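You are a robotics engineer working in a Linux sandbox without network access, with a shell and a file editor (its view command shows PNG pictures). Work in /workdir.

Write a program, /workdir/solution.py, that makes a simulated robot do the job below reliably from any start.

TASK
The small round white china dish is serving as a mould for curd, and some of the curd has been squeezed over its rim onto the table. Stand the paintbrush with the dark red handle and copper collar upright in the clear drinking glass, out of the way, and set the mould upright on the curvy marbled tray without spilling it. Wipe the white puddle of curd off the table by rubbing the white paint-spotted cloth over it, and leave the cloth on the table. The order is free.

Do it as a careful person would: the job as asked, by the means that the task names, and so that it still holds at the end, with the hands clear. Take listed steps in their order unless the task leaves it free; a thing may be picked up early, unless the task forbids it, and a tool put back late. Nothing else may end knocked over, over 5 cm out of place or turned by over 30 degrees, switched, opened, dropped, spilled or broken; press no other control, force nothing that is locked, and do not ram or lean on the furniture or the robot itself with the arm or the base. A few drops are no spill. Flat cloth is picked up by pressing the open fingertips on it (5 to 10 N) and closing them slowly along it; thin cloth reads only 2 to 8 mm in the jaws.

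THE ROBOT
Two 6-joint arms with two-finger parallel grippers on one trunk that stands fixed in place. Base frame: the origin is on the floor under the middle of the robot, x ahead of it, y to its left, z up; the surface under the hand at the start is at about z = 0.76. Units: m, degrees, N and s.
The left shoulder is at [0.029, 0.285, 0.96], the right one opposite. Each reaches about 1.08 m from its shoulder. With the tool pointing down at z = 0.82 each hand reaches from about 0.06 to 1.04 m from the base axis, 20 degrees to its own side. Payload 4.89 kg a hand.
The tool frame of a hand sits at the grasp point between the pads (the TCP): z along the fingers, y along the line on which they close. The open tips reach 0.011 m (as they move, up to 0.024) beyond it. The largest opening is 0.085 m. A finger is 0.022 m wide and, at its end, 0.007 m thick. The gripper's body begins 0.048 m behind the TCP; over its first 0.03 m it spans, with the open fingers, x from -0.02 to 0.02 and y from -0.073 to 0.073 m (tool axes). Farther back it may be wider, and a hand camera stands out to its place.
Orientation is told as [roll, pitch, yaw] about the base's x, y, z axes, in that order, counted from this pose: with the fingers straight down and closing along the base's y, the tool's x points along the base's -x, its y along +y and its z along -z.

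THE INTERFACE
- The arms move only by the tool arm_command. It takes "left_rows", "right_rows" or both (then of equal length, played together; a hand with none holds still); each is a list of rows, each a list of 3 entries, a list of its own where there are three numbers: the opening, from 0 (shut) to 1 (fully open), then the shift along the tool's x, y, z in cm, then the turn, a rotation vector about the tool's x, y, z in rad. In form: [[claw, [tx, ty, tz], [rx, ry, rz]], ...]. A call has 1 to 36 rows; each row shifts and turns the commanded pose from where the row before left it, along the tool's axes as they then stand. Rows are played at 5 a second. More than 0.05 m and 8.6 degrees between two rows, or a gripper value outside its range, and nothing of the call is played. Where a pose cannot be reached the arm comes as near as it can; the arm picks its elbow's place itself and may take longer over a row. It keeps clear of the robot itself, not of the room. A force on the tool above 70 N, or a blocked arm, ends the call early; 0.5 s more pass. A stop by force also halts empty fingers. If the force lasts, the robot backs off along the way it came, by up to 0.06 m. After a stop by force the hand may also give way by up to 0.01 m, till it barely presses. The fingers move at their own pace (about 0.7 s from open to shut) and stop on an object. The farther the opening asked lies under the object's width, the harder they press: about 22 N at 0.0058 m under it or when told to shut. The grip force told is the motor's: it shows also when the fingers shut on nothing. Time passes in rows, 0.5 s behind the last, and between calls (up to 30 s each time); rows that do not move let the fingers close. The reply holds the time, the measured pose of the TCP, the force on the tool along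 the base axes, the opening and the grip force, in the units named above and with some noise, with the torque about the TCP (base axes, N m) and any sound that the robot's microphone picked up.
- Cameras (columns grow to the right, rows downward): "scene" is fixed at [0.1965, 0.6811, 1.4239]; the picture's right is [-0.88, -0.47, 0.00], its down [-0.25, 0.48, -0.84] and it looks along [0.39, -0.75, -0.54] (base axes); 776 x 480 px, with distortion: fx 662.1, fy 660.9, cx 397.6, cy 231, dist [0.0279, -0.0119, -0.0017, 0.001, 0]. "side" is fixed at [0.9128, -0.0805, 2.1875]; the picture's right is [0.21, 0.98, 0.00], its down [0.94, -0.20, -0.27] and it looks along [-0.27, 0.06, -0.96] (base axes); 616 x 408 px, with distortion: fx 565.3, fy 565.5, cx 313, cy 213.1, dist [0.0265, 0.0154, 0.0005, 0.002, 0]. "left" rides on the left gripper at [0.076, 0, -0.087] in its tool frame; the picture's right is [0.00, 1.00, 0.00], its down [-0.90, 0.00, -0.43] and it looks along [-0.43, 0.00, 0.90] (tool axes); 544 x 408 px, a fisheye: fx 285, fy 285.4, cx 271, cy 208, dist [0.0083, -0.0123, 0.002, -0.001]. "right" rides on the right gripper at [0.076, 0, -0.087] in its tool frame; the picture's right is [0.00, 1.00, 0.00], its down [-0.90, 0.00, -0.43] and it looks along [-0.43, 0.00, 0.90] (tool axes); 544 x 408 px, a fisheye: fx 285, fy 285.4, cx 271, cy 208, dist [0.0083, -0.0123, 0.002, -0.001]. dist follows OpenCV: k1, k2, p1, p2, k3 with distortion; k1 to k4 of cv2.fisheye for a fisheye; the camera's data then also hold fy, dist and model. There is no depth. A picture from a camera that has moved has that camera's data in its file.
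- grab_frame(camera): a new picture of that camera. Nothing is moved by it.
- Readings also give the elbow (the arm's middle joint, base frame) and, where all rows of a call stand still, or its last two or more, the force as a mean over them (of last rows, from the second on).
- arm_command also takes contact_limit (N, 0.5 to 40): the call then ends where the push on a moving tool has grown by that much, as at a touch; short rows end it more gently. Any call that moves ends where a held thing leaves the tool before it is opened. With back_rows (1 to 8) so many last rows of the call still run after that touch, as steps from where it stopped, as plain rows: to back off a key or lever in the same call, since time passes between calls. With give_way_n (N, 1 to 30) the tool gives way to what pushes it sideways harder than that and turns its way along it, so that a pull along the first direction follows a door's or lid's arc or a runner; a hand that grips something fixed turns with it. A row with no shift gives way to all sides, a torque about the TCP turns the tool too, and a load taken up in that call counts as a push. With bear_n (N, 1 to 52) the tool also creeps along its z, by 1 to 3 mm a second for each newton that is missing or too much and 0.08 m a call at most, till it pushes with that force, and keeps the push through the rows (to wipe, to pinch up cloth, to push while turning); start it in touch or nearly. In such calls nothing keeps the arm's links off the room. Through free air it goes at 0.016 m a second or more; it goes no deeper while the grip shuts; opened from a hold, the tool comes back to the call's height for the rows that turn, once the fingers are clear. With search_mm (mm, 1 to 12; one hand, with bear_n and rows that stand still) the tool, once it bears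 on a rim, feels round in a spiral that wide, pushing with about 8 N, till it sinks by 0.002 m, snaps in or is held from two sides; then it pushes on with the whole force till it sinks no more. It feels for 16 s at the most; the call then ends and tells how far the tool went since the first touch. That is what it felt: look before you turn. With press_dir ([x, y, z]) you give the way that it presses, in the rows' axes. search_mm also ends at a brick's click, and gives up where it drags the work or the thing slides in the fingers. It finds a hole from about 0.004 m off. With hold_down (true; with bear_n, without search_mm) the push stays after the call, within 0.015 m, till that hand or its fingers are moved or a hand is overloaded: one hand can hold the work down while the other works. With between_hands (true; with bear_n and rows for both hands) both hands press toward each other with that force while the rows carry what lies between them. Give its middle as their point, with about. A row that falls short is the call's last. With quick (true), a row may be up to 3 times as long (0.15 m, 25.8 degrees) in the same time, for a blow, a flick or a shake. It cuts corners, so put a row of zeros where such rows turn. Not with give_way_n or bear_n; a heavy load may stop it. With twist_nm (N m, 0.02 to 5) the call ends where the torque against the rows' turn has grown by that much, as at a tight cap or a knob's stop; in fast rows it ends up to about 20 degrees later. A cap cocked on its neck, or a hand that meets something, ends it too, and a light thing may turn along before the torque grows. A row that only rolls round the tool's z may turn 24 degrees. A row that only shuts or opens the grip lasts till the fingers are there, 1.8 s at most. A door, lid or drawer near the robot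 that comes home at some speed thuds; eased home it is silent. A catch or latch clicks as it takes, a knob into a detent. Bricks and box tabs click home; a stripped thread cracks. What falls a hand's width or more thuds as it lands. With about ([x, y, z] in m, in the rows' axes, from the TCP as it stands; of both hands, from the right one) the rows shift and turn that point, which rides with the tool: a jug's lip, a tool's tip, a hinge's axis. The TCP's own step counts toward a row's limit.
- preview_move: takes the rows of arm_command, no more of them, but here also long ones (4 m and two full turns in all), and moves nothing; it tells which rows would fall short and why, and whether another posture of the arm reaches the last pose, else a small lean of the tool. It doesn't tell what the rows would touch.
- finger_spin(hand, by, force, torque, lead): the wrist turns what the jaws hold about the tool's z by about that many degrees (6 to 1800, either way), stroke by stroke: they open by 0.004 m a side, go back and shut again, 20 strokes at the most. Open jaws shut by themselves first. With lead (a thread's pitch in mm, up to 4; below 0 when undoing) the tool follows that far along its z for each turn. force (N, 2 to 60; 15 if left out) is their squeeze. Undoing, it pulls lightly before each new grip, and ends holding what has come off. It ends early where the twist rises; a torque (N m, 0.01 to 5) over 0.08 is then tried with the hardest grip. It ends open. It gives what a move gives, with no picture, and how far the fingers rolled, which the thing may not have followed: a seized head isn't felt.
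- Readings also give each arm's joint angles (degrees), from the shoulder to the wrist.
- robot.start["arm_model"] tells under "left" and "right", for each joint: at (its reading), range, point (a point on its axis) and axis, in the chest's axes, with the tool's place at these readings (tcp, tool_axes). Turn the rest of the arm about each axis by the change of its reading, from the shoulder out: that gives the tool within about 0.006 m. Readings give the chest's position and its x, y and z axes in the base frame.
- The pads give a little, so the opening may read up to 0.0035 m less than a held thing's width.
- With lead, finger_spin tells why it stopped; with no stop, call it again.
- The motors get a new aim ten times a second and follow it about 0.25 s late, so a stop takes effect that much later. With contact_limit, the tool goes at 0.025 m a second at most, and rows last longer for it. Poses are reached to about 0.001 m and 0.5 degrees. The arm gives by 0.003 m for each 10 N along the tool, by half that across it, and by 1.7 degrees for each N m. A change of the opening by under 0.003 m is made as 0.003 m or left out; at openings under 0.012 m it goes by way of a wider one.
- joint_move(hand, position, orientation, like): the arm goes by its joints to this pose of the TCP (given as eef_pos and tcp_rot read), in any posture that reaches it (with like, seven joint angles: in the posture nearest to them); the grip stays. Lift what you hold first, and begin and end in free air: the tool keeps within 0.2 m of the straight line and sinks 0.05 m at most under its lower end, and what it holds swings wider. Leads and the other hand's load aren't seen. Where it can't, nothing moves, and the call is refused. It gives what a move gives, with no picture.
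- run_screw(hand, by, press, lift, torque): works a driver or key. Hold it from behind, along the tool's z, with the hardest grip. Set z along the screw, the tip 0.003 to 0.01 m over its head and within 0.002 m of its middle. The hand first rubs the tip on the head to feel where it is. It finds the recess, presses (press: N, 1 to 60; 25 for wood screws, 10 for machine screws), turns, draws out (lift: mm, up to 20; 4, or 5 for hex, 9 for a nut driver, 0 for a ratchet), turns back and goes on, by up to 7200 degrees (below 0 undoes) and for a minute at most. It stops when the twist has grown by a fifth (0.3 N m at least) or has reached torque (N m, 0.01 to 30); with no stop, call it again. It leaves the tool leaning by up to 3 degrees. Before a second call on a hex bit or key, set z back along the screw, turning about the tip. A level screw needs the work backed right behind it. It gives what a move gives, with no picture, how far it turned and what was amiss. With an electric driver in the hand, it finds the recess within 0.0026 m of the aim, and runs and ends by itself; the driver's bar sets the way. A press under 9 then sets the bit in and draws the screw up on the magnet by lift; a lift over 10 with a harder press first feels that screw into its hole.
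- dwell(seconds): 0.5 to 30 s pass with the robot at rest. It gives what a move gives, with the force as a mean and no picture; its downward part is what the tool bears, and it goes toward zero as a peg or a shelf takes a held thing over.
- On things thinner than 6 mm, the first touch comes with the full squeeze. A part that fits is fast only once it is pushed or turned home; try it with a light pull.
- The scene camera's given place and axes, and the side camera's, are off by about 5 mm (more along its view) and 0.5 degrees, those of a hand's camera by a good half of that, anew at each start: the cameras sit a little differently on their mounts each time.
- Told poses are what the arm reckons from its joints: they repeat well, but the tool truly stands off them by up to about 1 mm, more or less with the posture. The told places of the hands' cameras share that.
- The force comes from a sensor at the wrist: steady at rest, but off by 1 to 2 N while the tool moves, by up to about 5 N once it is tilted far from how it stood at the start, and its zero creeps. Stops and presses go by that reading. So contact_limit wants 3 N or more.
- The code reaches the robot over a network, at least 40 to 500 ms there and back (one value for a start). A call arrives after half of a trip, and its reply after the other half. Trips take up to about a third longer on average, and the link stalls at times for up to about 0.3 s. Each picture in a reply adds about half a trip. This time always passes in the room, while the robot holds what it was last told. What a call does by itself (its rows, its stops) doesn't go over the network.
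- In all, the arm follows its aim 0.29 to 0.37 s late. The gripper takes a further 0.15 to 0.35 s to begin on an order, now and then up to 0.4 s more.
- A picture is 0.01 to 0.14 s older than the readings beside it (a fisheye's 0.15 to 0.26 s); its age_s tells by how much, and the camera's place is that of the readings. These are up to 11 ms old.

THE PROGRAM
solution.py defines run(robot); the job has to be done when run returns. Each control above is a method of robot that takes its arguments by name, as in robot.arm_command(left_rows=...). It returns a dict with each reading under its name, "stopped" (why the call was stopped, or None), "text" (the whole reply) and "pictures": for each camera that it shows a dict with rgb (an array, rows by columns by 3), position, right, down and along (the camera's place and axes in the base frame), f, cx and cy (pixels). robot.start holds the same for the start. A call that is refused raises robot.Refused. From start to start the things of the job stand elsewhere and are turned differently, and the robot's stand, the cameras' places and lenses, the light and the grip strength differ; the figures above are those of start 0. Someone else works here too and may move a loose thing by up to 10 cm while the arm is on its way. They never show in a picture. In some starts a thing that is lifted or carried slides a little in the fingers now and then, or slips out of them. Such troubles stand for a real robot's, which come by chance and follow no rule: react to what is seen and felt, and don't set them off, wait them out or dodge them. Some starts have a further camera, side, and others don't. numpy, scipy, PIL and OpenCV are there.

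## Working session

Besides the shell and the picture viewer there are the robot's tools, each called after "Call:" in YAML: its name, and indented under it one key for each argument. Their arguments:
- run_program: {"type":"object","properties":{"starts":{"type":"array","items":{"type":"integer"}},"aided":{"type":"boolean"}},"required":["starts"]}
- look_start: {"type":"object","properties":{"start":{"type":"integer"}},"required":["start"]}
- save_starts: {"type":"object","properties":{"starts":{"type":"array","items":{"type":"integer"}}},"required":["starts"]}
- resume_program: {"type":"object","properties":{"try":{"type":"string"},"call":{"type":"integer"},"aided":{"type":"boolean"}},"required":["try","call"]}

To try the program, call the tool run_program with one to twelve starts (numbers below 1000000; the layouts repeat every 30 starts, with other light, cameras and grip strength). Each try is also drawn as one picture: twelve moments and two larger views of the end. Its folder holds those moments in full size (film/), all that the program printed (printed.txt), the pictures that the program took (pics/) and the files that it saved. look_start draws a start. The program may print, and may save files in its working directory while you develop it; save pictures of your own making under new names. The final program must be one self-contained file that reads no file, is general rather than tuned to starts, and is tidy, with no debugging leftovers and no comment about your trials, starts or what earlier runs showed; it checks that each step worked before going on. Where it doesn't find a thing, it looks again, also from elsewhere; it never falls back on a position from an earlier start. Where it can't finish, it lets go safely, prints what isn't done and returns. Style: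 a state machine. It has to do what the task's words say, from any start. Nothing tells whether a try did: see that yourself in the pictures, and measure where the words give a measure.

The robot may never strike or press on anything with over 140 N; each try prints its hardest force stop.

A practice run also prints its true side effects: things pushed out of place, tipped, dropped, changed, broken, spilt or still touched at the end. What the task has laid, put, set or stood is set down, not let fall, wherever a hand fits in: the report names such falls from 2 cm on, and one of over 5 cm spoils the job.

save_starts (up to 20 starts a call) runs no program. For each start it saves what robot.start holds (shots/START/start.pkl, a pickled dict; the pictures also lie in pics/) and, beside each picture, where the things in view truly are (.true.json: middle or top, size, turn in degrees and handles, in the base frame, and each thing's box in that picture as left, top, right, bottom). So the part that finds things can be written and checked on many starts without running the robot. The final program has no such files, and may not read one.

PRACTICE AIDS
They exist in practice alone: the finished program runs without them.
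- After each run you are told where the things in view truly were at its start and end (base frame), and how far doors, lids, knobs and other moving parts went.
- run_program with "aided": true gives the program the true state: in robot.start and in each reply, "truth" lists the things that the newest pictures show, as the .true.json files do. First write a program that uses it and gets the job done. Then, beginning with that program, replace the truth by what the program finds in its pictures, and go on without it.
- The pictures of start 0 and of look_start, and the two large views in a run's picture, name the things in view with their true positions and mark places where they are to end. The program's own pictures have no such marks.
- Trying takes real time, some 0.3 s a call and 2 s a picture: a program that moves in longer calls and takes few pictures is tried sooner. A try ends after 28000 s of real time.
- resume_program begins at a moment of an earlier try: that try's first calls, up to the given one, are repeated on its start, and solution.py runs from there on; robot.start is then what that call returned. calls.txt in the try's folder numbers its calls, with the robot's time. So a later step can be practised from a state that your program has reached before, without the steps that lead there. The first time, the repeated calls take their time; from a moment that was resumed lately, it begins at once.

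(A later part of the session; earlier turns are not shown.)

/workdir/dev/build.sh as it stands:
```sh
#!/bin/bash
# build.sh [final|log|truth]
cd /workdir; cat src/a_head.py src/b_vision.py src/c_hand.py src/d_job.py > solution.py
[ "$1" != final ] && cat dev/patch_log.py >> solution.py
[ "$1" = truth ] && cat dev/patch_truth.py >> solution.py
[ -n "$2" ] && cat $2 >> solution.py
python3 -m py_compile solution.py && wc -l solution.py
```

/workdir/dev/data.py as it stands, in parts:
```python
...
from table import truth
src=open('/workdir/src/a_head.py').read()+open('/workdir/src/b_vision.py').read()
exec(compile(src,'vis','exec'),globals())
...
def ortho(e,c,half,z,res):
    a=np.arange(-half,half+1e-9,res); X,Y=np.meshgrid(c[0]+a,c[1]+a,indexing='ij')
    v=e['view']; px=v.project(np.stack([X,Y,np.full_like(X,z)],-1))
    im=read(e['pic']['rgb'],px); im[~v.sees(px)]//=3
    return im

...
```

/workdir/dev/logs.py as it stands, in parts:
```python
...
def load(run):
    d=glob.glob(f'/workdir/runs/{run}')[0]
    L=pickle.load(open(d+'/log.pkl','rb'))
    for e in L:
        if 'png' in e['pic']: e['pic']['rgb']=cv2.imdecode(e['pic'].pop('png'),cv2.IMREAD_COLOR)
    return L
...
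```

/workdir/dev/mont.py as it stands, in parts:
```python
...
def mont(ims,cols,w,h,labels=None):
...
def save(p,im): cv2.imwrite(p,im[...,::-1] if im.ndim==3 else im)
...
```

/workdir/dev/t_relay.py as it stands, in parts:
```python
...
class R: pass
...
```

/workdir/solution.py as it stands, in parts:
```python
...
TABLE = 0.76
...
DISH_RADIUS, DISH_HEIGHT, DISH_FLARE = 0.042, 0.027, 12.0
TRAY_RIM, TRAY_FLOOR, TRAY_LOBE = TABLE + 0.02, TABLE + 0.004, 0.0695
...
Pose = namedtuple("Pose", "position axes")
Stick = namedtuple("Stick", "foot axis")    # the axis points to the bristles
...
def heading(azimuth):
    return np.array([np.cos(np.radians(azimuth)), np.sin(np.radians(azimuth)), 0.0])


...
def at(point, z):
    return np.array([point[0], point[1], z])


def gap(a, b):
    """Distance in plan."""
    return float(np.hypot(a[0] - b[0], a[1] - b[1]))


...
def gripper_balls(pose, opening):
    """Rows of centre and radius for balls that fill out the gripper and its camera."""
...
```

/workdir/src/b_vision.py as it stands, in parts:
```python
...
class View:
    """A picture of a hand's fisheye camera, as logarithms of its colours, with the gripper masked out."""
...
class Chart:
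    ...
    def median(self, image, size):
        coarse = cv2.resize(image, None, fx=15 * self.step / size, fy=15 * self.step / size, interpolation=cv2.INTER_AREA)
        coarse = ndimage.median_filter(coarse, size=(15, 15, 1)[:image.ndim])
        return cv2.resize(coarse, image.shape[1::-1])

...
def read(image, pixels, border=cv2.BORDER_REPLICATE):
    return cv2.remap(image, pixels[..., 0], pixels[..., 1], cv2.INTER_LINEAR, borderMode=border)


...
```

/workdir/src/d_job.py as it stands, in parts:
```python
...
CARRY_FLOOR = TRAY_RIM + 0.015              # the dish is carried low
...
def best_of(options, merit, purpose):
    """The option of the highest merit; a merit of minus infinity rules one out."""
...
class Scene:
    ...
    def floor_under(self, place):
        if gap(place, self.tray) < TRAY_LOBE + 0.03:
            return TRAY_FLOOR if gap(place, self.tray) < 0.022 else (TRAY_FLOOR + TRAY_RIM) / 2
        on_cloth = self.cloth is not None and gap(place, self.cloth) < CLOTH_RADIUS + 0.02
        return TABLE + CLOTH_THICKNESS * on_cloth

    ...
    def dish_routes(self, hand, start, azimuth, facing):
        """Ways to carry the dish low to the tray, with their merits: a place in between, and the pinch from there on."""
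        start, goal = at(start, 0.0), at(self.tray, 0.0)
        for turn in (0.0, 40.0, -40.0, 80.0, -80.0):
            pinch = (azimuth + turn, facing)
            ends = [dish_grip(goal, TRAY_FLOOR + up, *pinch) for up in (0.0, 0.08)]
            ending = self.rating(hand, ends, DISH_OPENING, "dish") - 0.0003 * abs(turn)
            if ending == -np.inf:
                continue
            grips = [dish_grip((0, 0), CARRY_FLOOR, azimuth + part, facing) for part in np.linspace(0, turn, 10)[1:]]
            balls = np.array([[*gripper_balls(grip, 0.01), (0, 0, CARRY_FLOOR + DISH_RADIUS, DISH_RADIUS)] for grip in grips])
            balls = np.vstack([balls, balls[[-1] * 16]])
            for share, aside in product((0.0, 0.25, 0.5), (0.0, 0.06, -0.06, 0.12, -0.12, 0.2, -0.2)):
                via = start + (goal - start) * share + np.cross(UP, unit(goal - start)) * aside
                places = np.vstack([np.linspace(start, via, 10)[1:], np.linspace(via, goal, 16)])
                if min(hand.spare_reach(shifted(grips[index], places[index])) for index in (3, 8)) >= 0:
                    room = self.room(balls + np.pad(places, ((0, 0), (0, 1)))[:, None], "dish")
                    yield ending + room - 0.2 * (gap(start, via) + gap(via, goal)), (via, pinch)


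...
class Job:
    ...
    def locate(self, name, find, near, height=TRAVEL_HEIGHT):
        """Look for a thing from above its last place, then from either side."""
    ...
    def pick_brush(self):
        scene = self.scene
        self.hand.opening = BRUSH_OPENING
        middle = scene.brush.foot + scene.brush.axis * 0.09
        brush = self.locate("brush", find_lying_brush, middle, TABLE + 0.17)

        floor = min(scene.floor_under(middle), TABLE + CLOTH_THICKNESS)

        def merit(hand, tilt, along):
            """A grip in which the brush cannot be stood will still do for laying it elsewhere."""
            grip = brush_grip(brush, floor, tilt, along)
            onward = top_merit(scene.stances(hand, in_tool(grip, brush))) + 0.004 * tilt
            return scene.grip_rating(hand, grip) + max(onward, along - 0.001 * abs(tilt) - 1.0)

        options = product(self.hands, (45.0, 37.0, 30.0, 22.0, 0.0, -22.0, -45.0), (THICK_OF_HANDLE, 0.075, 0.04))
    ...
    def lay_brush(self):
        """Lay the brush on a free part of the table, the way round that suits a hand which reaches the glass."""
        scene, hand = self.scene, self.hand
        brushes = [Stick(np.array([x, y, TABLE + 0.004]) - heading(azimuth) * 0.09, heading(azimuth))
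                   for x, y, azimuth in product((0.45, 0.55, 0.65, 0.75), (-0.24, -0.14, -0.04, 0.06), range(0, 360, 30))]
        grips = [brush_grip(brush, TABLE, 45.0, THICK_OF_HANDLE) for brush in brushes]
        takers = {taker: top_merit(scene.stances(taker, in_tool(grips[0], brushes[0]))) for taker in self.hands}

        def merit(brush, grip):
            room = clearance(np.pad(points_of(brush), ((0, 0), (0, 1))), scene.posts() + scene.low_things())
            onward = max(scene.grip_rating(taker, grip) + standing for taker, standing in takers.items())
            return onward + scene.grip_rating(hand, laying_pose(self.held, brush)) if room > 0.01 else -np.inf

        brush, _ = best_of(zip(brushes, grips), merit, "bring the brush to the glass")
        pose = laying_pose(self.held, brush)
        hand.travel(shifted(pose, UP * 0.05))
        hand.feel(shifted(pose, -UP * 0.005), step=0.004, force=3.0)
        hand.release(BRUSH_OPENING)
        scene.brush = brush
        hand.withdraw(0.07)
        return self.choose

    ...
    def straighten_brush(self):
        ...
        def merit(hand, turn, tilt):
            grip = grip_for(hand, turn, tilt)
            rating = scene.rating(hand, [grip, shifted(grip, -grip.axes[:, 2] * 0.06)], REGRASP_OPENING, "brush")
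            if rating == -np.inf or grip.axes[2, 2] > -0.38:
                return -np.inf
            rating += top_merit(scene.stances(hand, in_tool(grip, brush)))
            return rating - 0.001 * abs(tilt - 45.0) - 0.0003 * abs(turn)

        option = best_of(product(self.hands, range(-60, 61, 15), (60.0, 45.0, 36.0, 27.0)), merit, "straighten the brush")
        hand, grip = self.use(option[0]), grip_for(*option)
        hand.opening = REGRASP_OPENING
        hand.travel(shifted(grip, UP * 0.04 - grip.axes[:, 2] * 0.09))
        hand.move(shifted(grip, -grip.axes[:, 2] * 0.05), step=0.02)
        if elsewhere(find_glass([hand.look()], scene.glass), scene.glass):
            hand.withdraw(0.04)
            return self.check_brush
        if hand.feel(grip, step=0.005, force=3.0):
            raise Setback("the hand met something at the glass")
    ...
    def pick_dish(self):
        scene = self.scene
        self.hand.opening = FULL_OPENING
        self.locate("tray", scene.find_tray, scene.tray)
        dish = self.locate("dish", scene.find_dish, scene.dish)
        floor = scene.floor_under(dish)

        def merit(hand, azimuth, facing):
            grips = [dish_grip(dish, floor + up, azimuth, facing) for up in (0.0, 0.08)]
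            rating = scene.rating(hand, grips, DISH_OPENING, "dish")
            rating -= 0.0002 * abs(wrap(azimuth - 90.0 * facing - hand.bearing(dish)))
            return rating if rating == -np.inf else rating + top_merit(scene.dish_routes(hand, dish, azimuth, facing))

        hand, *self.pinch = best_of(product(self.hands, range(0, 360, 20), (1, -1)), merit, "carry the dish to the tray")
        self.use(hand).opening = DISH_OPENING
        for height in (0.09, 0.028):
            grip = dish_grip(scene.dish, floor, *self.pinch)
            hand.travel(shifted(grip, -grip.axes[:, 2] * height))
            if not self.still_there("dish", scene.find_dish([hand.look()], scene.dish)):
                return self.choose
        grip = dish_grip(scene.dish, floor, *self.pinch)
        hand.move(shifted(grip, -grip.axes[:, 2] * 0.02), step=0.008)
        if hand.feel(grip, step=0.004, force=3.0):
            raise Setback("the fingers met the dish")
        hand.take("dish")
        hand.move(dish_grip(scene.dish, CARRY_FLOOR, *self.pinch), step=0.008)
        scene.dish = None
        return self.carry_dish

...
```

```bash
cd /workdir && python3 - <<'E'
def edit(p,pairs):
    s=open(p).read()
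    for a,b in pairs:
        assert s.count(a)==1,(s.count(a),a); s=s.replace(a,b)
    open(p,'w').write(s)
edit('src/b_vision.py',[('''        coarse = cv2.resize(image, None, fx=15 * self.step / size, fy=15 * self.step / size, interpolation=cv2.INTER_AREA)
''','''        scale = 15 * self.step / size
        coarse = cv2.resize(image, None, fx=scale, fy=scale, interpolation=cv2.INTER_AREA)
''')])
edit('src/d_job.py',[
('''"""Ways to carry the dish low to the tray, with their merits: a place in between, and the pinch from there on."""''',
 '''"""Ways to carry the dish low to the tray, with their merits: a place between, and the pinch from there on."""'''),
('''            balls = np.array([[*gripper_balls(grip, 0.01), (0, 0, CARRY_FLOOR + DISH_RADIUS, DISH_RADIUS)] for grip in grips])
''','''            dish = (0.0, 0.0, CARRY_FLOOR + DISH_RADIUS, DISH_RADIUS)
            balls = np.array([[*gripper_balls(grip, 0.01), dish] for grip in grips])
'''),
('''        brushes = [Stick(np.array([x, y, TABLE + 0.004]) - heading(azimuth) * 0.09, heading(azimuth))
                   for x, y, azimuth in product((0.45, 0.55, 0.65, 0.75), (-0.24, -0.14, -0.04, 0.06), range(0, 360, 30))]
''','''        places = product((0.45, 0.55, 0.65, 0.75), (-0.24, -0.14, -0.04, 0.06))
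        brushes = [Stick(at(place, TABLE + 0.004) - heading(azimuth) * 0.09, heading(azimuth))
                   for place, azimuth in product(places, range(0, 360, 30))]
'''),
('''        option = best_of(product(self.hands, range(-60, 61, 15), (60.0, 45.0, 36.0, 27.0)), merit, "straighten the brush")
''','''        options = product(self.hands, range(-60, 61, 15), (60.0, 45.0, 36.0, 27.0))
        option = best_of(options, merit, "straighten the brush")
'''),
('''        hand, *self.pinch = best_of(product(self.hands, range(0, 360, 20), (1, -1)), merit, "carry the dish to the tray")
''','''        options = product(self.hands, range(0, 360, 20), (1, -1))
        hand, *self.pinch = best_of(options, merit, "carry the dish to the tray")
'''),
('''        if gap(place, self.tray) < TRAY_LOBE + 0.03:
''','''        if self.tray is not None and gap(place, self.tray) < TRAY_LOBE + 0.03:
'''),
('''        brush = self.locate("brush", find_lying_brush, middle, TABLE + 0.17)

        floor =''','''        brush = self.locate("brush", find_lying_brush, middle, TABLE + 0.17)
        floor ='''),
])
E
dev/build.sh final; awk 'length>120{print FILENAME":"FNR": "length}' src/*.py; python3 dev/t_relay.py 1 | tail -3; cp solution.py dev/final_v1.py
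cat > dev/t_final.py <<'E'
# wiped place from the pictures of plain runs
import sys,json; sys.path.insert(0,'dev')
from data import *
ims=[];lab=[]
for d in sorted(glob.glob('/workdir/runs/'+sys.argv[1])):
    n=int(d.split('start')[1]); T={}
    for f in glob.glob(f'/workdir/shots/{n%30}/pics/*.true.json'):
        j=json.load(open(f))
        for t in (j if isinstance(j,list) else j.get('things',j.get('truth'))): T[t['name']]=t
    p=np.array(T['white table']['top'])+[-0.343,-0.382,0]; W=[]
    for f in sorted(glob.glob(d+'/pics/*.json')):
        c=json.load(open(f))
        if c.get('model')=='fisheye' and 1.055<c['position'][2]<1.097 and gap(c['position'],p)<0.12 and not os.path.basename(f).startswith('000'): W.append((f,c))
    for f,c in W[-1:] if '-a' not in sys.argv else W:
        c['rgb']=cv2.imread(f[:-4]+'png')[...,::-1].copy(); R=np.array([c['right'],c['down'],c['along']]).T@np.array([[0,1,0],[-0.903,0,-0.43],[-0.43,0,0.903]])
        e=dict(pic=c,view=View(c,Pose(np.array(c['position'])-R@[0.076,0,-0.087],R),0.085,np.zeros(3)))
        im=ortho(e,p,0.17,TABLE+0.001,0.001); ims.append(np.uint8(np.clip((im-np.median(im)*0.55)*2.0,0,255))); lab.append('%d (%d looks)'%(n,len(W)))
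save('view/m.png',mont(ims,4 if len(ims)<9 else 6,300,300,lab))
E
python3 dev/t_final.py '021_*'
```

```text
1357 solution.py
17 relay left to [ 0.45 -0.24  0.76] az29 glass [ 0.88 -0.11] brush [0.79 0.06] -29 0s
23 relay left to [ 0.45 -0.24  0.76] az89 glass [ 0.88 -0.06] brush [ 0.81 -0.03] -69 0s
25  there is no way to take the brush glass [ 0.92 -0.09] brush [ 0.91 -0.01] -157 0s
```

Call:
run_program:
  starts: [120,121,122,123,124,125,126,127,128,129,130,131]

```text
start 120: the program ran to its end; ended at 413 s after 158 calls; force stops 0; side effects: none; picture: runs/024_start120/film.png
truly, at the start (base frame, m): dark red round brush middle [0.796, 0.212, 0.782], turned -2.0 degrees; water glass middle [0.633, -0.165, 0.806], turned 172.0 degrees; china mixing dish middle [0.59, -0.28, 0.773], turned 65.0 degrees; marbled tray middle [0.851, 0.216, 0.77], turned -90.0 degrees; blotting cloth middle [0.638, 0.013, 0.763], its own corners [[0.546, 0.092, 0.763], [0.559, -0.075, 0.763], [0.725, -0.064, 0.766], [0.713, 0.103, 0.763]], 100% lying open; white table top [0.775, 0.4, 0.76], turned -90.0 degrees; lamp black paint pan middle [0.587, 0.312, 0.766], turned -101.0 degrees; blue grey paint pan middle [0.594, 0.35, 0.766], turned -101.0 degrees; violet paint pan middle [0.625, 0.305, 0.766], turned -101.0 degrees; rose paint pan middle [0.632, 0.343, 0.766], turned -101.0 degrees; burnt sienna paint pan middle [0.601, 0.388, 0.766], turned -101.0 degrees; scarlet paint pan middle [0.64, 0.381, 0.766], turned -101.0 degrees; folding palette middle [0.624, 0.403, 0.766], turned -101.0 degrees; sap green paint pan middle [0.608, 0.426, 0.766], turned -101.0 degrees; orange paint pan middle [0.647, 0.419, 0.766], turned -101.0 degrees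; turquoise paint pan middle [0.616, 0.464, 0.766], turned -101.0 degrees
truly, at the end (base frame, m): dark red round brush middle [0.654, -0.136, 0.86], turned -129.0 degrees; water glass middle [0.634, -0.164, 0.806], turned 172.0 degrees; china mixing dish middle [0.806, 0.215, 0.778], turned 68.0 degrees; marbled tray middle [0.851, 0.216, 0.77], turned -90.0 degrees; blotting cloth middle [0.621, 0.015, 0.774], its own corners [[0.625, 0.094, 0.763], [0.563, -0.026, 0.764], [0.664, -0.055, 0.765], [0.66, 0.069, 0.763]], 41% lying open; white table top [0.775, 0.4, 0.76], turned -90.0 degrees; pink peony candle middle [0.89, 0.208, 0.793], turned -70.0 degrees; black round brush middle [0.805, 0.344, 0.774], turned -57.0 degrees; pad cover middle [0.854, 0.394, 0.768], turned to -0.0 degrees (shut 0.0, open 184.0); begun flower painting middle [0.849, 0.397, 0.769], its own corners [[0.778, 0.475, 0.769], [0.751, 0.36, 0.769], [0.921, 0.319, 0.769], [0.948, 0.435, 0.769]], 100% lying open; green watercolour pad middle [0.854, 0.394, 0.764], turned -100.0 degrees; palette lid middle [0.713, 0.386, 0.762], turned to 180.0 degrees (shut 0.0, open 180.0); violet paint pan middle [0.625, 0.305, 0.766], turned -101.0 degrees; rose paint pan middle [0.632, 0.343, 0.766], turned -101.0 degrees; scarlet paint pan middle [0.64, 0.381, 0.766], turned -101.0 degrees; lamp black paint pan middle [0.587, 0.312, 0.766], turned -101.0 degrees
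truly, parts that move: brush tuft turns from 0 (shut) to 75 (open) degrees: 0 at the start, 0 to 0 on the way, -0 at the end; water mister trigger turns from 0 (shut) to 20 (open) degrees: -0 at the start, -0 to -0 on the way, -0 at the end; brush tuft turns from 0 (shut) to 75 (open) degrees: 0 at the start, 0 to 0 on the way, 0 at the end; brush tuft turns from 0 (shut) to 75 (open) degrees: 0 at the start, 0 to 0 on the way, 0 at the end; brush tuft turns from 0 (shut) to 75 (open) degrees: 0.6 at the start, 0.6 to 0.6 on the way, 0.6 at the end; pad cover turns from 0 (shut) to 184 (open) degrees: -0 at the start, -0 to -0 on the way, -0 at the end; palette lid turns from 0 (shut) to 180 (open) degrees: 180 at the start, 180 to 180 on the way, 180 at the end; brush tuft turns from 0 (shut) to 75 (open) degrees: -0 at the start, -0 to -0 on the way, -0 at the end

start 121: the program ran to its end; ended at 422 s after 160 calls; force stops 0; side effects: none; picture: runs/024_start121/film.png
truly, at the start (base frame, m): dark red round brush middle [0.796, 0.212, 0.782], turned -2.0 degrees; water glass middle [0.835, 0.055, 0.806], turned 111.0 degrees; china mixing dish middle [0.563, -0.237, 0.773], turned -85.0 degrees; marbled tray middle [0.851, 0.216, 0.77], turned -90.0 degrees; blotting cloth middle [0.638, 0.013, 0.763], its own corners [[0.546, 0.092, 0.763], [0.558, -0.075, 0.763], [0.725, -0.064, 0.766], [0.713, 0.102, 0.763]], 100% lying open; white table top [0.775, 0.4, 0.76], turned -90.0 degrees; brush tuft middle [0.883, -0.31, 0.919], turned to 0.0 degrees (shut 0.0, open 75.0); long-haired rigger brush middle [0.876, -0.243, 0.837], turned 95.0 degrees; fat wash brush middle [0.892, -0.259, 0.84], turned -153.0 degrees; lamp black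 paint pan middle [0.587, 0.312, 0.766], turned -101.0 degrees; fine detail brush middle [0.9, -0.234, 0.837], turned -41.0 degrees; violet paint pan middle [0.625, 0.305, 0.766], turned -101.0 degrees; blue grey paint pan middle [0.594, 0.35, 0.766], turned -101.0 degrees; brush pot middle [0.89, -0.245, 0.812], turned -90.0 degrees; rose paint pan middle [0.632, 0.343, 0.766], turned -101.0 degrees; burnt sienna paint pan middle [0.601, 0.388, 0.766], turned -101.0 degrees
truly, at the end (base frame, m): dark red round brush middle [0.843, 0.09, 0.86], turned -97.0 degrees; water glass middle [0.835, 0.057, 0.806], turned 109.0 degrees; china mixing dish middle [0.806, 0.216, 0.778], turned -85.0 degrees; marbled tray middle [0.851, 0.216, 0.77], turned -90.0 degrees; blotting cloth middle [0.651, 0.018, 0.773], its own corners [[0.631, 0.088, 0.763], [0.606, -0.023, 0.763], [0.699, -0.042, 0.765], [0.684, 0.075, 0.763]], 41% lying open; white table top [0.775, 0.4, 0.76], turned -90.0 degrees; brush tuft middle [0.848, 0.102, 0.954], turned to -0.0 degrees (shut 0.0, open 75.0); pink peony candle middle [0.89, 0.208, 0.793], turned -70.0 degrees; black round brush middle [0.805, 0.344, 0.774], turned -57.0 degrees; pad cover middle [0.854, 0.394, 0.768], turned to -0.0 degrees (shut 0.0, open 184.0); begun flower painting middle [0.85, 0.397, 0.769], its own corners [[0.778, 0.475, 0.769], [0.751, 0.359, 0.769], [0.921, 0.319, 0.769], [0.948, 0.435, 0.769]], 100% lying open; green watercolour pad middle [0.854, 0.394, 0.764], turned -100.0 degrees; palette lid middle [0.713, 0.386, 0.762], turned to 180.0 degrees (shut 0.0, open 180.0); violet paint pan middle [0.625, 0.305, 0.766], turned -101.0 degrees; rose paint pan middle [0.632, 0.343, 0.766], turned -101.0 degrees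; scarlet paint pan middle [0.64, 0.381, 0.766], turned -101.0 degrees
truly, parts that move: brush tuft turns from 0 (shut) to 75 (open) degrees: 0 at the start, 0 to 0.6 on the way, -0 at the end; pad cover turns from 0 (shut) to 184 (open) degrees: -0 at the start, -0 to -0 on the way, -0 at the end; palette lid turns from 0 (shut) to 180 (open) degrees: 180 at the start, 180 to 180 on the way, 180 at the end; water mister trigger turns from 0 (shut) to 20 (open) degrees: -0 at the start, -0 to -0 on the way, -0 at the end; brush tuft turns from 0 (shut) to 75 (open) degrees: -0 at the start, -0 to -0 on the way, -0 at the end; brush tuft turns from 0 (shut) to 75 (open) degrees: 0.6 at the start, 0.6 to 0.6 on the way, 0.6 at the end; brush tuft turns from 0 (shut) to 75 (open) degrees: 0 at the start, 0 to 0 on the way, 0 at the end; brush tuft turns from 0 (shut) to 75 (open) degrees: 0 at the start, 0 to 0 on the way, 0 at the end

start 122: the program ran to its end; ended at 382 s after 157 calls; force stops 0; side effects: none; picture: runs/024_start122/film.png
truly, at the start (base frame, m): dark red round brush middle [0.796, 0.162, 0.782], turned -2.0 degrees; water glass middle [0.927, -0.046, 0.806], turned 163.0 degrees; china mixing dish middle [0.403, -0.229, 0.773], turned 67.0 degrees; marbled tray middle [0.851, 0.166, 0.77], turned -90.0 degrees; blotting cloth middle [0.638, -0.037, 0.763], its own corners [[0.546, 0.042, 0.763], [0.558, -0.125, 0.763], [0.725, -0.114, 0.766], [0.713, 0.052, 0.763]], 100% lying open; white table top [0.775, 0.35, 0.76], turned -90.0 degrees; brush tuft middle [0.829, -0.267, 0.915], turned to 0.6 degrees (shut 0.0, open 75.0); lamp black paint pan middle [0.587, 0.262, 0.766], turned -101.0 degrees; blue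 grey paint pan middle [0.594, 0.3, 0.766], turned -101.0 degrees; violet paint pan middle [0.625, 0.255, 0.766], turned -101.0 degrees; burnt sienna paint pan middle [0.601, 0.338, 0.766], turned -101.0 degrees; rose paint pan middle [0.632, 0.293, 0.766], turned -101.0 degrees; scarlet paint pan middle [0.64, 0.331, 0.766], turned -101.0 degrees; sap green paint pan middle [0.608, 0.376, 0.766], turned -101.0 degrees; folding palette middle [0.624, 0.353, 0.766], turned -101.0 degrees; orange paint pan middle [0.647, 0.368, 0.766], turned -101.0 degrees
truly, at the end (base frame, m): dark red round brush middle [0.935, -0.012, 0.86], turned -126.0 degrees; water glass middle [0.927, -0.045, 0.806], turned 162.0 degrees; china mixing dish middle [0.807, 0.166, 0.778], turned 145.0 degrees; marbled tray middle [0.851, 0.166, 0.77], turned -90.0 degrees; blotting cloth middle [0.645, -0.03, 0.774], its own corners [[0.628, 0.038, 0.763], [0.6, -0.075, 0.763], [0.695, -0.084, 0.765], [0.68, 0.027, 0.763]], 39% lying open; white table top [0.775, 0.35, 0.76], turned -90.0 degrees; brush tuft middle [0.937, 0.002, 0.953], turned to -0.0 degrees (shut 0.0, open 75.0); pink peony candle middle [0.89, 0.158, 0.793], turned -70.0 degrees; black round brush middle [0.805, 0.294, 0.774], turned -57.0 degrees; pad cover middle [0.854, 0.344, 0.768], turned to -0.0 degrees (shut 0.0, open 184.0); begun flower painting middle [0.85, 0.347, 0.769], its own corners [[0.778, 0.425, 0.769], [0.751, 0.309, 0.769], [0.921, 0.269, 0.769], [0.948, 0.385, 0.769]], 100% lying open; green watercolour pad middle [0.854, 0.344, 0.764], turned -100.0 degrees; palette lid middle [0.713, 0.336, 0.762], turned to 180.0 degrees (shut 0.0, open 180.0); violet paint pan middle [0.625, 0.255, 0.766],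 turned -101.0 degrees; rose paint pan middle [0.632, 0.293, 0.766], turned -101.0 degrees; scarlet paint pan middle [0.64, 0.331, 0.766], turned -101.0 degrees
truly, parts that move: brush tuft turns from 0 (shut) to 75 (open) degrees: 0.6 at the start, 0 to 0.6 on the way, -0 at the end; brush tuft turns from 0 (shut) to 75 (open) degrees: 0.6 at the start, 0.6 to 0.6 on the way, 0.6 at the end; brush tuft turns from 0 (shut) to 75 (open) degrees: 0 at the start, 0 to 0 on the way, 0 at the end; water mister trigger turns from 0 (shut) to 20 (open) degrees: -0 at the start, -0 to -0 on the way, -0 at the end; pad cover turns from 0 (shut) to 184 (open) degrees: -0 at the start, -0 to -0 on the way, -0 at the end; palette lid turns from 0 (shut) to 180 (open) degrees: 180 at the start, 180 to 180 on the way, 180 at the end; brush tuft turns from 0 (shut) to 75 (open) degrees: -0 at the start, -0 to -0 on the way, -0 at the end

start 123: the program ran to its end; ended at 395 s after 156 calls; force stops 0; side effects: none; picture: runs/024_start123/film.png
truly, at the start (base frame, m): dark red round brush middle [0.796, 0.162, 0.782], turned -2.0 degrees; water glass middle [0.862, -0.171, 0.806], turned -146.0 degrees; china mixing dish middle [0.382, -0.231, 0.773], turned 173.0 degrees; marbled tray middle [0.851, 0.166, 0.77], turned -90.0 degrees; blotting cloth middle [0.638, -0.037, 0.763], its own corners [[0.546, 0.042, 0.763], [0.558, -0.125, 0.763], [0.725, -0.114, 0.766], [0.713, 0.052, 0.763]], 100% lying open; white table top [0.775, 0.35, 0.76], turned -90.0 degrees; brush tuft middle [0.882, -0.36, 0.919], turned to 0.0 degrees (shut 0.0, open 75.0); lamp black paint pan middle [0.587, 0.262, 0.766], turned -101.0 degrees; violet paint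 pan middle [0.625, 0.255, 0.766], turned -101.0 degrees; long-haired rigger brush middle [0.876, -0.293, 0.837], turned 95.0 degrees; blue grey paint pan middle [0.594, 0.3, 0.766], turned -101.0 degrees; rose paint pan middle [0.632, 0.293, 0.766], turned -101.0 degrees; fat wash brush middle [0.892, -0.309, 0.84], turned -153.0 degrees; burnt sienna paint pan middle [0.601, 0.338, 0.766], turned -101.0 degrees; scarlet paint pan middle [0.64, 0.331, 0.766], turned -101.0 degrees; fine detail brush middle [0.9, -0.284, 0.837], turned -41.0 degrees
truly, at the end (base frame, m): dark red round brush middle [0.865, -0.135, 0.86], turned -99.0 degrees; water glass middle [0.862, -0.17, 0.806], turned -148.0 degrees; china mixing dish middle [0.804, 0.168, 0.778], turned -110.0 degrees; marbled tray middle [0.851, 0.166, 0.77], turned -90.0 degrees; blotting cloth middle [0.628, -0.034, 0.773], its own corners [[0.628, 0.043, 0.763], [0.571, -0.082, 0.763], [0.672, -0.091, 0.767], [0.676, 0.016, 0.763]], 43% lying open; white table top [0.775, 0.35, 0.76], turned -90.0 degrees; pink peony candle middle [0.89, 0.158, 0.793], turned -70.0 degrees; black round brush middle [0.805, 0.294, 0.774], turned -57.0 degrees; brush tuft middle [0.864, -0.12, 0.953], turned to -0.1 degrees (shut 0.0, open 75.0); pad cover middle [0.854, 0.344, 0.768], turned to -0.0 degrees (shut 0.0, open 184.0); begun flower painting middle [0.85, 0.347, 0.769], its own corners [[0.778, 0.425, 0.769], [0.751, 0.309, 0.769], [0.921, 0.269, 0.769], [0.948, 0.385, 0.769]], 100% lying open; green watercolour pad middle [0.854, 0.344, 0.764], turned -100.0 degrees; palette lid middle [0.713, 0.336, 0.762], turned to 180.0 degrees (shut 0.0, open 180.0); violet paint pan middle [0.625, 0.255, 0.766], turned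 -101.0 degrees; rose paint pan middle [0.632, 0.293, 0.766], turned -101.0 degrees; scarlet paint pan middle [0.64, 0.331, 0.766], turned -101.0 degrees
truly, parts that move: brush tuft turns from 0 (shut) to 75 (open) degrees: 0 at the start, -0.1 to 0.6 on the way, -0.1 at the end; palette lid turns from 0 (shut) to 180 (open) degrees: 180 at the start, 180 to 180 on the way, 180 at the end; pad cover turns from 0 (shut) to 184 (open) degrees: -0 at the start, -0 to -0 on the way, -0 at the end; brush tuft turns from 0 (shut) to 75 (open) degrees: 0.6 at the start, 0.6 to 0.6 on the way, 0.6 at the end; brush tuft turns from 0 (shut) to 75 (open) degrees: 0 at the start, 0 to 0 on the way, 0 at the end; brush tuft turns from 0 (shut) to 75 (open) degrees: 0.2 at the start, 0.2 to 0.2 on the way, 0.2 at the end; brush tuft turns from 0 (shut) to 75 (open) degrees: -0.1 at the start, -0.1 to -0.1 on the way, -0.1 at the end; water mister trigger turns from 0 (shut) to 20 (open) degrees: -0 at the start, -0 to -0 on the way, -0 at the end

start 124: the program ran to its end; ended at 396 s after 162 calls; force stops 0; side effects: none; picture: runs/024_start124/film.png
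truly, at the start (base frame, m): dark red round brush middle [0.846, 0.162, 0.782], turned -2.0 degrees; water glass middle [0.994, -0.054, 0.806], turned 2.0 degrees; china mixing dish middle [0.648, -0.314, 0.773], turned -157.0 degrees; marbled tray middle [0.901, 0.166, 0.77], turned -90.0 degrees; blotting cloth middle [0.688, -0.037, 0.763], its own corners [[0.596, 0.042, 0.763], [0.608, -0.125, 0.763], [0.775, -0.114, 0.766], [0.763, 0.052, 0.763]], 100% lying open; white table top [0.825, 0.35, 0.76], turned -90.0 degrees; lamp black paint pan middle [0.637, 0.262, 0.766], turned -101.0 degrees; violet paint pan middle [0.675, 0.255, 0.766], turned -101.0 degrees; blue grey paint pan middle [0.644, 0.3, 0.766], turned -101.0 degrees; rose paint pan middle [0.682, 0.293, 0.766], turned -101.0 degrees; burnt sienna paint pan middle [0.651, 0.338, 0.766], turned -101.0 degrees
truly, at the end (base frame, m): dark red round brush middle [1.006, -0.02, 0.86], turned -109.0 degrees; water glass middle [0.995, -0.052, 0.806], turned 1.0 degrees; china mixing dish middle [0.857, 0.166, 0.778], turned -156.0 degrees; marbled tray middle [0.901, 0.166, 0.77], turned -90.0 degrees; blotting cloth middle [0.69, -0.027, 0.775], its own corners [[0.711, 0.037, 0.763], [0.641, -0.057, 0.763], [0.699, -0.105, 0.765], [0.736, 0.017, 0.762]], 36% lying open; white table top [0.825, 0.35, 0.76], turned -90.0 degrees; pink peony candle middle [0.94, 0.158, 0.793], turned -70.0 degrees; black round brush middle [0.855, 0.294, 0.774], turned -57.0 degrees; pad cover middle [0.904, 0.344, 0.768], turned to -0.0 degrees (shut 0.0, open 184.0); begun flower painting middle [0.9, 0.347, 0.769], its own corners [[0.828, 0.425, 0.769], [0.801, 0.309, 0.769], [0.971, 0.269, 0.769], [0.998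, 0.385, 0.769]], 100% lying open; green watercolour pad middle [0.904, 0.344, 0.764], turned -100.0 degrees; violet paint pan middle [0.675, 0.255, 0.766], turned -101.0 degrees; palette lid middle [0.763, 0.336, 0.762], turned to 180.0 degrees (shut 0.0, open 180.0); rose paint pan middle [0.682, 0.293, 0.766], turned -101.0 degrees; scarlet paint pan middle [0.69, 0.331, 0.766], turned -101.0 degrees; lamp black paint pan middle [0.637, 0.262, 0.766], turned -101.0 degrees
truly, parts that move: palette lid turns from 0 (shut) to 180 (open) degrees: 180 at the start, 180 to 180 on the way, 180 at the end; pad cover turns from 0 (shut) to 184 (open) degrees: -0 at the start, -0 to -0 on the way, -0 at the end; brush tuft turns from 0 (shut) to 75 (open) degrees: 0 at the start, 0 to 0.6 on the way, -0 at the end; water mister trigger turns from 0 (shut) to 20 (open) degrees: -0 at the start, -0 to -0 on the way, -0 at the end; brush tuft turns from 0 (shut) to 75 (open) degrees: 0.6 at the start, 0.6 to 0.6 on the way, 0.6 at the end; brush tuft turns from 0 (shut) to 75 (open) degrees: 0 at the start, 0 to 0 on the way, 0 at the end

start 125: the program ran to its end; ended at 360 s after 156 calls; force stops 0; side effects: none; picture: runs/024_start125/film.png
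truly, at the start (base frame, m): dark red round brush middle [0.846, 0.162, 0.782], turned -2.0 degrees; water glass middle [0.663, -0.193, 0.806], turned -115.0 degrees; china mixing dish middle [0.417, -0.157, 0.773], turned 77.0 degrees; marbled tray middle [0.901, 0.166, 0.77], turned -90.0 degrees; blotting cloth middle [0.688, -0.037, 0.763], its own corners [[0.596, 0.042, 0.763], [0.608, -0.125, 0.763], [0.775, -0.114, 0.766], [0.763, 0.052, 0.763]], 100% lying open; white table top [0.825, 0.35, 0.76], turned -90.0 degrees; lamp black paint pan middle [0.637, 0.262, 0.766], turned -101.0 degrees; brush tuft middle [0.879, -0.267, 0.915], turned to 0.6 degrees (shut 0.0, open 75.0); violet paint pan middle [0.675, 0.255, 0.766], turned -101.0 degrees; blue grey paint pan middle [0.644, 0.3, 0.766], turned -101.0 degrees; rose paint pan middle [0.682, 0.293, 0.766], turned -101.0 degrees; burnt sienna paint pan middle [0.651, 0.338, 0.766], turned -101.0 degrees
truly, at the end (base frame, m): dark red round brush middle [0.685, -0.166, 0.86], turned -121.0 degrees; water glass middle [0.664, -0.192, 0.806], turned -115.0 degrees; china mixing dish middle [0.858, 0.164, 0.778], turned 158.0 degrees; marbled tray middle [0.901, 0.166, 0.77], turned -90.0 degrees; blotting cloth middle [0.696, -0.034, 0.775], its own corners [[0.688, 0.03, 0.763], [0.637, -0.081, 0.764], [0.739, -0.099, 0.765], [0.718, 0.032, 0.763]], 39% lying open; white table top [0.825, 0.35, 0.76], turned -90.0 degrees; pink peony candle middle [0.94, 0.158, 0.793], turned -70.0 degrees; black round brush middle [0.855, 0.294, 0.774], turned -57.0 degrees; pad cover middle [0.904, 0.344, 0.768], turned to -0.0 degrees (shut 0.0, open 184.0); begun flower painting middle [0.9, 0.347, 0.769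], its own corners [[0.828, 0.425, 0.769], [0.801, 0.309, 0.769], [0.971, 0.269, 0.769], [0.998, 0.385, 0.769]], 100% lying open; green watercolour pad middle [0.904, 0.344, 0.764], turned -100.0 degrees; violet paint pan middle [0.675, 0.255, 0.766], turned -101.0 degrees; palette lid middle [0.763, 0.336, 0.762], turned to 180.0 degrees (shut 0.0, open 180.0); rose paint pan middle [0.682, 0.293, 0.766], turned -101.0 degrees; scarlet paint pan middle [0.69, 0.331, 0.766], turned -101.0 degrees; lamp black paint pan middle [0.637, 0.262, 0.766], turned -101.0 degrees
truly, parts that move: brush tuft turns from 0 (shut) to 75 (open) degrees: 0.6 at the start, 0 to 0.6 on the way, 0.6 at the end; palette lid turns from 0 (shut) to 180 (open) degrees: 180 at the start, 180 to 180 on the way, 180 at the end; pad cover turns from 0 (shut) to 184 (open) degrees: -0 at the start, -0 to -0 on the way, -0 at the end; brush tuft turns from 0 (shut) to 75 (open) degrees: 0.6 at the start, 0.6 to 0.6 on the way, 0.6 at the end; brush tuft turns from 0 (shut) to 75 (open) degrees: 0 at the start, 0 to 0 on the way, 0 at the end; brush tuft turns from 0 (shut) to 75 (open) degrees: 0.2 at the start, 0.2 to 0.2 on the way, 0.2 at the end; brush tuft turns from 0 (shut) to 75 (open) degrees: -0 at the start, -0 to -0 on the way, -0 at the end

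start 126: the program ran to its end; ended at 378 s after 157 calls; force stops 0; side effects: none; picture: runs/024_start126/film.png
truly, at the start (base frame, m): dark red round brush middle [0.796, 0.162, 0.782], turned -2.0 degrees; water glass middle [0.868, -0.173, 0.806], turned -70.0 degrees; china mixing dish middle [0.548, -0.345, 0.773], turned 69.0 degrees; marbled tray middle [0.851, 0.166, 0.77], turned -90.0 degrees; blotting cloth middle [0.638, -0.037, 0.763], its own corners [[0.546, 0.042, 0.763], [0.558, -0.125, 0.763], [0.725, -0.114, 0.766], [0.713, 0.052, 0.763]], 100% lying open; white table top [0.775, 0.35, 0.76], turned -90.0 degrees; lamp black paint pan middle [0.587, 0.262, 0.766], turned -101.0 degrees; blue grey paint pan middle [0.594, 0.3, 0.766], turned -101.0 degrees; violet paint pan middle [0.625, 0.255, 0.766], turned -101.0 degrees; rose paint pan middle [0.632, 0.293, 0.766], turned -101.0 degrees; burnt sienna paint pan middle [0.601, 0.338, 0.766], turned -101.0 degrees; scarlet paint pan middle [0.64, 0.331, 0.766], turned -101.0 degrees; folding palette middle [0.624, 0.353, 0.766], turned -101.0 degrees; sap green paint pan middle [0.608, 0.376, 0.766], turned -101.0 degrees; orange paint pan middle [0.647, 0.368, 0.766], turned -101.0 degrees; turquoise paint pan middle [0.616, 0.414, 0.766], turned -101.0 degrees
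truly, at the end (base frame, m): dark red round brush middle [0.871, -0.136, 0.86], turned -100.0 degrees; water glass middle [0.869, -0.171, 0.806], turned -68.0 degrees; china mixing dish middle [0.806, 0.168, 0.778], turned 69.0 degrees; marbled tray middle [0.851, 0.166, 0.77], turned -90.0 degrees; blotting cloth middle [0.655, -0.026, 0.772], its own corners [[0.64, 0.047, 0.763], [0.608, -0.086, 0.764], [0.713, -0.081, 0.765], [0.664, 0.035, 0.763]], 44% lying open; white table top [0.775, 0.35, 0.76], turned -90.0 degrees; pink peony candle middle [0.89, 0.158, 0.793], turned -70.0 degrees; black round brush middle [0.805, 0.294, 0.774], turned -57.0 degrees; brush tuft middle [0.872, -0.123, 0.954], turned to -0.0 degrees (shut 0.0, open 75.0); pad cover middle [0.854, 0.344, 0.768], turned to -0.0 degrees (shut 0.0, open 184.0); begun flower painting middle [0.85, 0.347, 0.769], its own corners [[0.778, 0.425, 0.769], [0.751, 0.309, 0.769], [0.921, 0.269, 0.769], [0.948, 0.385, 0.769]], 100% lying open; green watercolour pad middle [0.854, 0.344, 0.764], turned -100.0 degrees; palette lid middle [0.713, 0.336, 0.762], turned to 180.0 degrees (shut 0.0, open 180.0); violet paint pan middle [0.625, 0.255, 0.766], turned -101.0 degrees; rose paint pan middle [0.632, 0.293, 0.766], turned -101.0 degrees; scarlet paint pan middle [0.64, 0.331, 0.766], turned -101.0 degrees
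truly, parts that move: brush tuft turns from 0 (shut) to 75 (open) degrees: 0 at the start, 0 to 0 on the way, -0 at the end; water mister trigger turns from 0 (shut) to 20 (open) degrees: -0 at the start, -0 to -0 on the way, -0 at the end; brush tuft turns from 0 (shut) to 75 (open) degrees: 0.6 at the start, 0.6 to 0.6 on the way, 0.6 at the end; brush tuft turns from 0 (shut) to 75 (open) degrees: 0 at the start, 0 to 0 on the way, 0 at the end; pad cover turns from 0 (shut) to 184 (open) degrees: -0 at the start, -0 to -0 on the way, -0 at the end; palette lid turns from 0 (shut) to 180 (open) degrees: 180 at the start, 180 to 180 on the way, 180 at the end; brush tuft turns from 0 (shut) to 75 (open) degrees: -0 at the start, -0 to -0 on the way, -0 at the end

start 127: the program ran to its end; ended at 371 s after 155 calls; force stops 0; side effects: none; picture: runs/024_start127/film.png
truly, at the start (base frame, m): dark red round brush middle [0.796, 0.112, 0.782], turned -2.0 degrees; water glass middle [0.926, -0.031, 0.806], turned -4.0 degrees; china mixing dish middle [0.559, -0.232, 0.773], turned 168.0 degrees; marbled tray middle [0.851, 0.116, 0.77], turned -90.0 degrees; blotting cloth middle [0.638, -0.087, 0.763], its own corners [[0.546, -0.008, 0.763], [0.558, -0.175, 0.763], [0.725, -0.164, 0.766], [0.713, 0.002, 0.763]], 100% lying open; white table top [0.775, 0.3, 0.76], turned -90.0 degrees; lamp black paint pan middle [0.587, 0.212, 0.766], turned -101.0 degrees; blue grey paint pan middle [0.594, 0.25, 0.766], turned -101.0 degrees; violet paint pan middle [0.625, 0.205, 0.766], turned -101.0 degrees; rose paint pan middle [0.632, 0.243, 0.766], turned -101.0 degrees; burnt sienna paint pan middle [0.601, 0.288, 0.766], turned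 -101.0 degrees; scarlet paint pan middle [0.64, 0.281, 0.766], turned -101.0 degrees; folding palette middle [0.624, 0.303, 0.766], turned -101.0 degrees; sap green paint pan middle [0.608, 0.326, 0.766], turned -101.0 degrees; orange paint pan middle [0.647, 0.318, 0.766], turned -101.0 degrees
truly, at the end (base frame, m): dark red round brush middle [0.937, 0.004, 0.86], turned -110.0 degrees; water glass middle [0.927, -0.029, 0.806], turned -4.0 degrees; china mixing dish middle [0.806, 0.116, 0.778], turned 170.0 degrees; marbled tray middle [0.851, 0.116, 0.77], turned -90.0 degrees; blotting cloth middle [0.648, -0.076, 0.773], its own corners [[0.63, -0.003, 0.763], [0.601, -0.119, 0.763], [0.696, -0.14, 0.765], [0.677, -0.017, 0.763]], 43% lying open; white table top [0.775, 0.3, 0.76], turned -90.0 degrees; brush tuft middle [0.942, 0.016, 0.954], turned to -0.0 degrees (shut 0.0, open 75.0); pink peony candle middle [0.89, 0.108, 0.793], turned -70.0 degrees; black round brush middle [0.805, 0.244, 0.774], turned -57.0 degrees; pad cover middle [0.854, 0.294, 0.768], turned to -0.0 degrees (shut 0.0, open 184.0); begun flower painting middle [0.85, 0.297, 0.769], its own corners [[0.778, 0.375, 0.769], [0.751, 0.259, 0.769], [0.921, 0.219, 0.769], [0.948, 0.335, 0.769]], 100% lying open; green watercolour pad middle [0.854, 0.294, 0.764], turned -100.0 degrees; palette lid middle [0.713, 0.286, 0.762], turned to 180.0 degrees (shut 0.0, open 180.0); violet paint pan middle [0.625, 0.205, 0.766], turned -101.0 degrees; rose paint pan middle [0.632, 0.243, 0.766], turned -101.0 degrees; scarlet paint pan middle [0.64, 0.281, 0.766], turned -101.0 degrees
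truly, parts that move: brush tuft turns from 0 (shut) to 75 (open) degrees: 0 at the start, 0 to 0 on the way, -0 at the end; palette lid turns from 0 (shut) to 180 (open) degrees: 180 at the start, 180 to 180 on the way, 180 at the end; pad cover turns from 0 (shut) to 184 (open) degrees: -0 at the start, -0 to -0 on the way, -0 at the end; brush tuft turns from 0 (shut) to 75 (open) degrees: 0.6 at the start, 0.6 to 0.6 on the way, 0.6 at the end; brush tuft turns from 0 (shut) to 75 (open) degrees: 0 at the start, 0 to 0 on the way, 0 at the end; brush tuft turns from 0 (shut) to 75 (open) degrees: 0 at the start, 0 to 0 on the way, 0 at the end; brush tuft turns from 0 (shut) to 75 (open) degrees: -0.1 at the start, -0.1 to -0.1 on the way, -0.1 at the end; brush tuft turns from 0 (shut) to 75 (open) degrees: 0.2 at the start, 0.2 to 0.2 on the way, 0.2 at the end

start 128: the program ran to its end; ended at 359 s after 158 calls; force stops 0; side effects: none; picture: runs/024_start128/film.png
truly, at the start (base frame, m): dark red round brush middle [0.796, 0.162, 0.782], turned -2.0 degrees; water glass middle [0.882, -0.089, 0.806], turned 121.0 degrees; china mixing dish middle [0.32, -0.336, 0.773], turned 108.0 degrees; marbled tray middle [0.851, 0.166, 0.77], turned -90.0 degrees; blotting cloth middle [0.638, -0.037, 0.763], its own corners [[0.546, 0.042, 0.763], [0.558, -0.125, 0.763], [0.725, -0.114, 0.766], [0.713, 0.052, 0.763]], 100% lying open; white table top [0.775, 0.35, 0.76], turned -90.0 degrees; lamp black paint pan middle [0.587, 0.262, 0.766], turned -101.0 degrees; blue grey paint pan middle [0.594, 0.3, 0.766], turned -101.0 degrees; violet paint pan middle [0.625, 0.255, 0.766], turned -101.0 degrees; rose paint pan middle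 [0.632, 0.293, 0.766], turned -101.0 degrees; burnt sienna paint pan middle [0.601, 0.338, 0.766], turned -101.0 degrees; scarlet paint pan middle [0.64, 0.331, 0.766], turned -101.0 degrees; folding palette middle [0.624, 0.353, 0.766], turned -101.0 degrees; sap green paint pan middle [0.608, 0.376, 0.766], turned -101.0 degrees; orange paint pan middle [0.647, 0.368, 0.766], turned -101.0 degrees; turquoise paint pan middle [0.616, 0.414, 0.766], turned -101.0 degrees
truly, at the end (base frame, m): dark red round brush middle [0.865, -0.122, 0.86], turned -114.0 degrees; water glass middle [0.881, -0.092, 0.806], turned 120.0 degrees; china mixing dish middle [0.804, 0.165, 0.778], turned -173.0 degrees; marbled tray middle [0.851, 0.166, 0.77], turned -90.0 degrees; blotting cloth middle [0.648, -0.027, 0.774], its own corners [[0.629, 0.043, 0.763], [0.609, -0.067, 0.763], [0.691, -0.09, 0.765], [0.674, 0.031, 0.763]], 39% lying open; white table top [0.775, 0.35, 0.76], turned -90.0 degrees; pink peony candle middle [0.89, 0.158, 0.793], turned -70.0 degrees; black round brush middle [0.805, 0.294, 0.774], turned -57.0 degrees; brush tuft middle [0.859, -0.134, 0.954], turned to 0.0 degrees (shut 0.0, open 75.0); pad cover middle [0.854, 0.344, 0.768], turned to -0.0 degrees (shut 0.0, open 184.0); begun flower painting middle [0.85, 0.347, 0.769], its own corners [[0.778, 0.425, 0.769], [0.751, 0.309, 0.769], [0.921, 0.269, 0.769], [0.948, 0.385, 0.769]], 100% lying open; green watercolour pad middle [0.854, 0.344, 0.764], turned -100.0 degrees; palette lid middle [0.713, 0.336, 0.762], turned to 180.0 degrees (shut 0.0, open 180.0); violet paint pan middle [0.625, 0.255, 0.766], turned -101.0 degrees; rose paint pan middle [0.632, 0.293, 0.766], turned -101.0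 degrees; scarlet paint pan middle [0.64, 0.331, 0.766], turned -101.0 degrees
truly, parts that move: palette lid turns from 0 (shut) to 180 (open) degrees: 180 at the start, 180 to 180 on the way, 180 at the end; pad cover turns from 0 (shut) to 184 (open) degrees: -0 at the start, -0 to -0 on the way, -0 at the end; brush tuft turns from 0 (shut) to 75 (open) degrees: 0.6 at the start, 0 to 0.6 on the way, 0 at the end; brush tuft turns from 0 (shut) to 75 (open) degrees: 0.6 at the start, 0.6 to 0.6 on the way, 0.6 at the end; brush tuft turns from 0 (shut) to 75 (open) degrees: 0 at the start, 0 to 0 on the way, 0 at the end; water mister trigger turns from 0 (shut) to 20 (open) degrees: -0 at the start, -0 to -0 on the way, -0 at the end; brush tuft turns from 0 (shut) to 75 (open) degrees: 0 at the start, 0 to 0 on the way, 0 at the end

start 129: the program ran to its end; ended at 411 s after 157 calls; force stops 0; side effects: none; picture: runs/024_start129/film.png
truly, at the start (base frame, m): dark red round brush middle [0.746, 0.112, 0.782], turned -2.0 degrees; water glass middle [0.681, -0.336, 0.806], turned 80.0 degrees; china mixing dish middle [0.486, -0.369, 0.773], turned -35.0 degrees; marbled tray middle [0.801, 0.116, 0.77], turned -90.0 degrees; blotting cloth middle [0.588, -0.087, 0.763], its own corners [[0.496, -0.008, 0.763], [0.509, -0.175, 0.763], [0.675, -0.164, 0.766], [0.663, 0.003, 0.763]], 100% lying open; white table top [0.725, 0.3, 0.76], turned -90.0 degrees; brush tuft middle [0.833, -0.41, 0.919], turned to 0.0 degrees (shut 0.0, open 75.0); long-haired rigger brush middle [0.826, -0.343, 0.837], turned 95.0 degrees; fat wash brush middle [0.842, -0.359, 0.84], turned -153.0 degrees; fine detail brush middle [0.85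, -0.333, 0.837], turned -41.0 degrees; brush pot middle [0.84, -0.345, 0.812], turned -90.0 degrees; lamp black paint pan middle [0.537, 0.212, 0.766], turned -101.0 degrees; violet paint pan middle [0.575, 0.205, 0.766], turned -101.0 degrees; blue grey paint pan middle [0.544, 0.25, 0.766], turned -101.0 degrees; rose paint pan middle [0.582, 0.243, 0.766], turned -101.0 degrees; burnt sienna paint pan middle [0.551, 0.288, 0.766], turned -101.0 degrees
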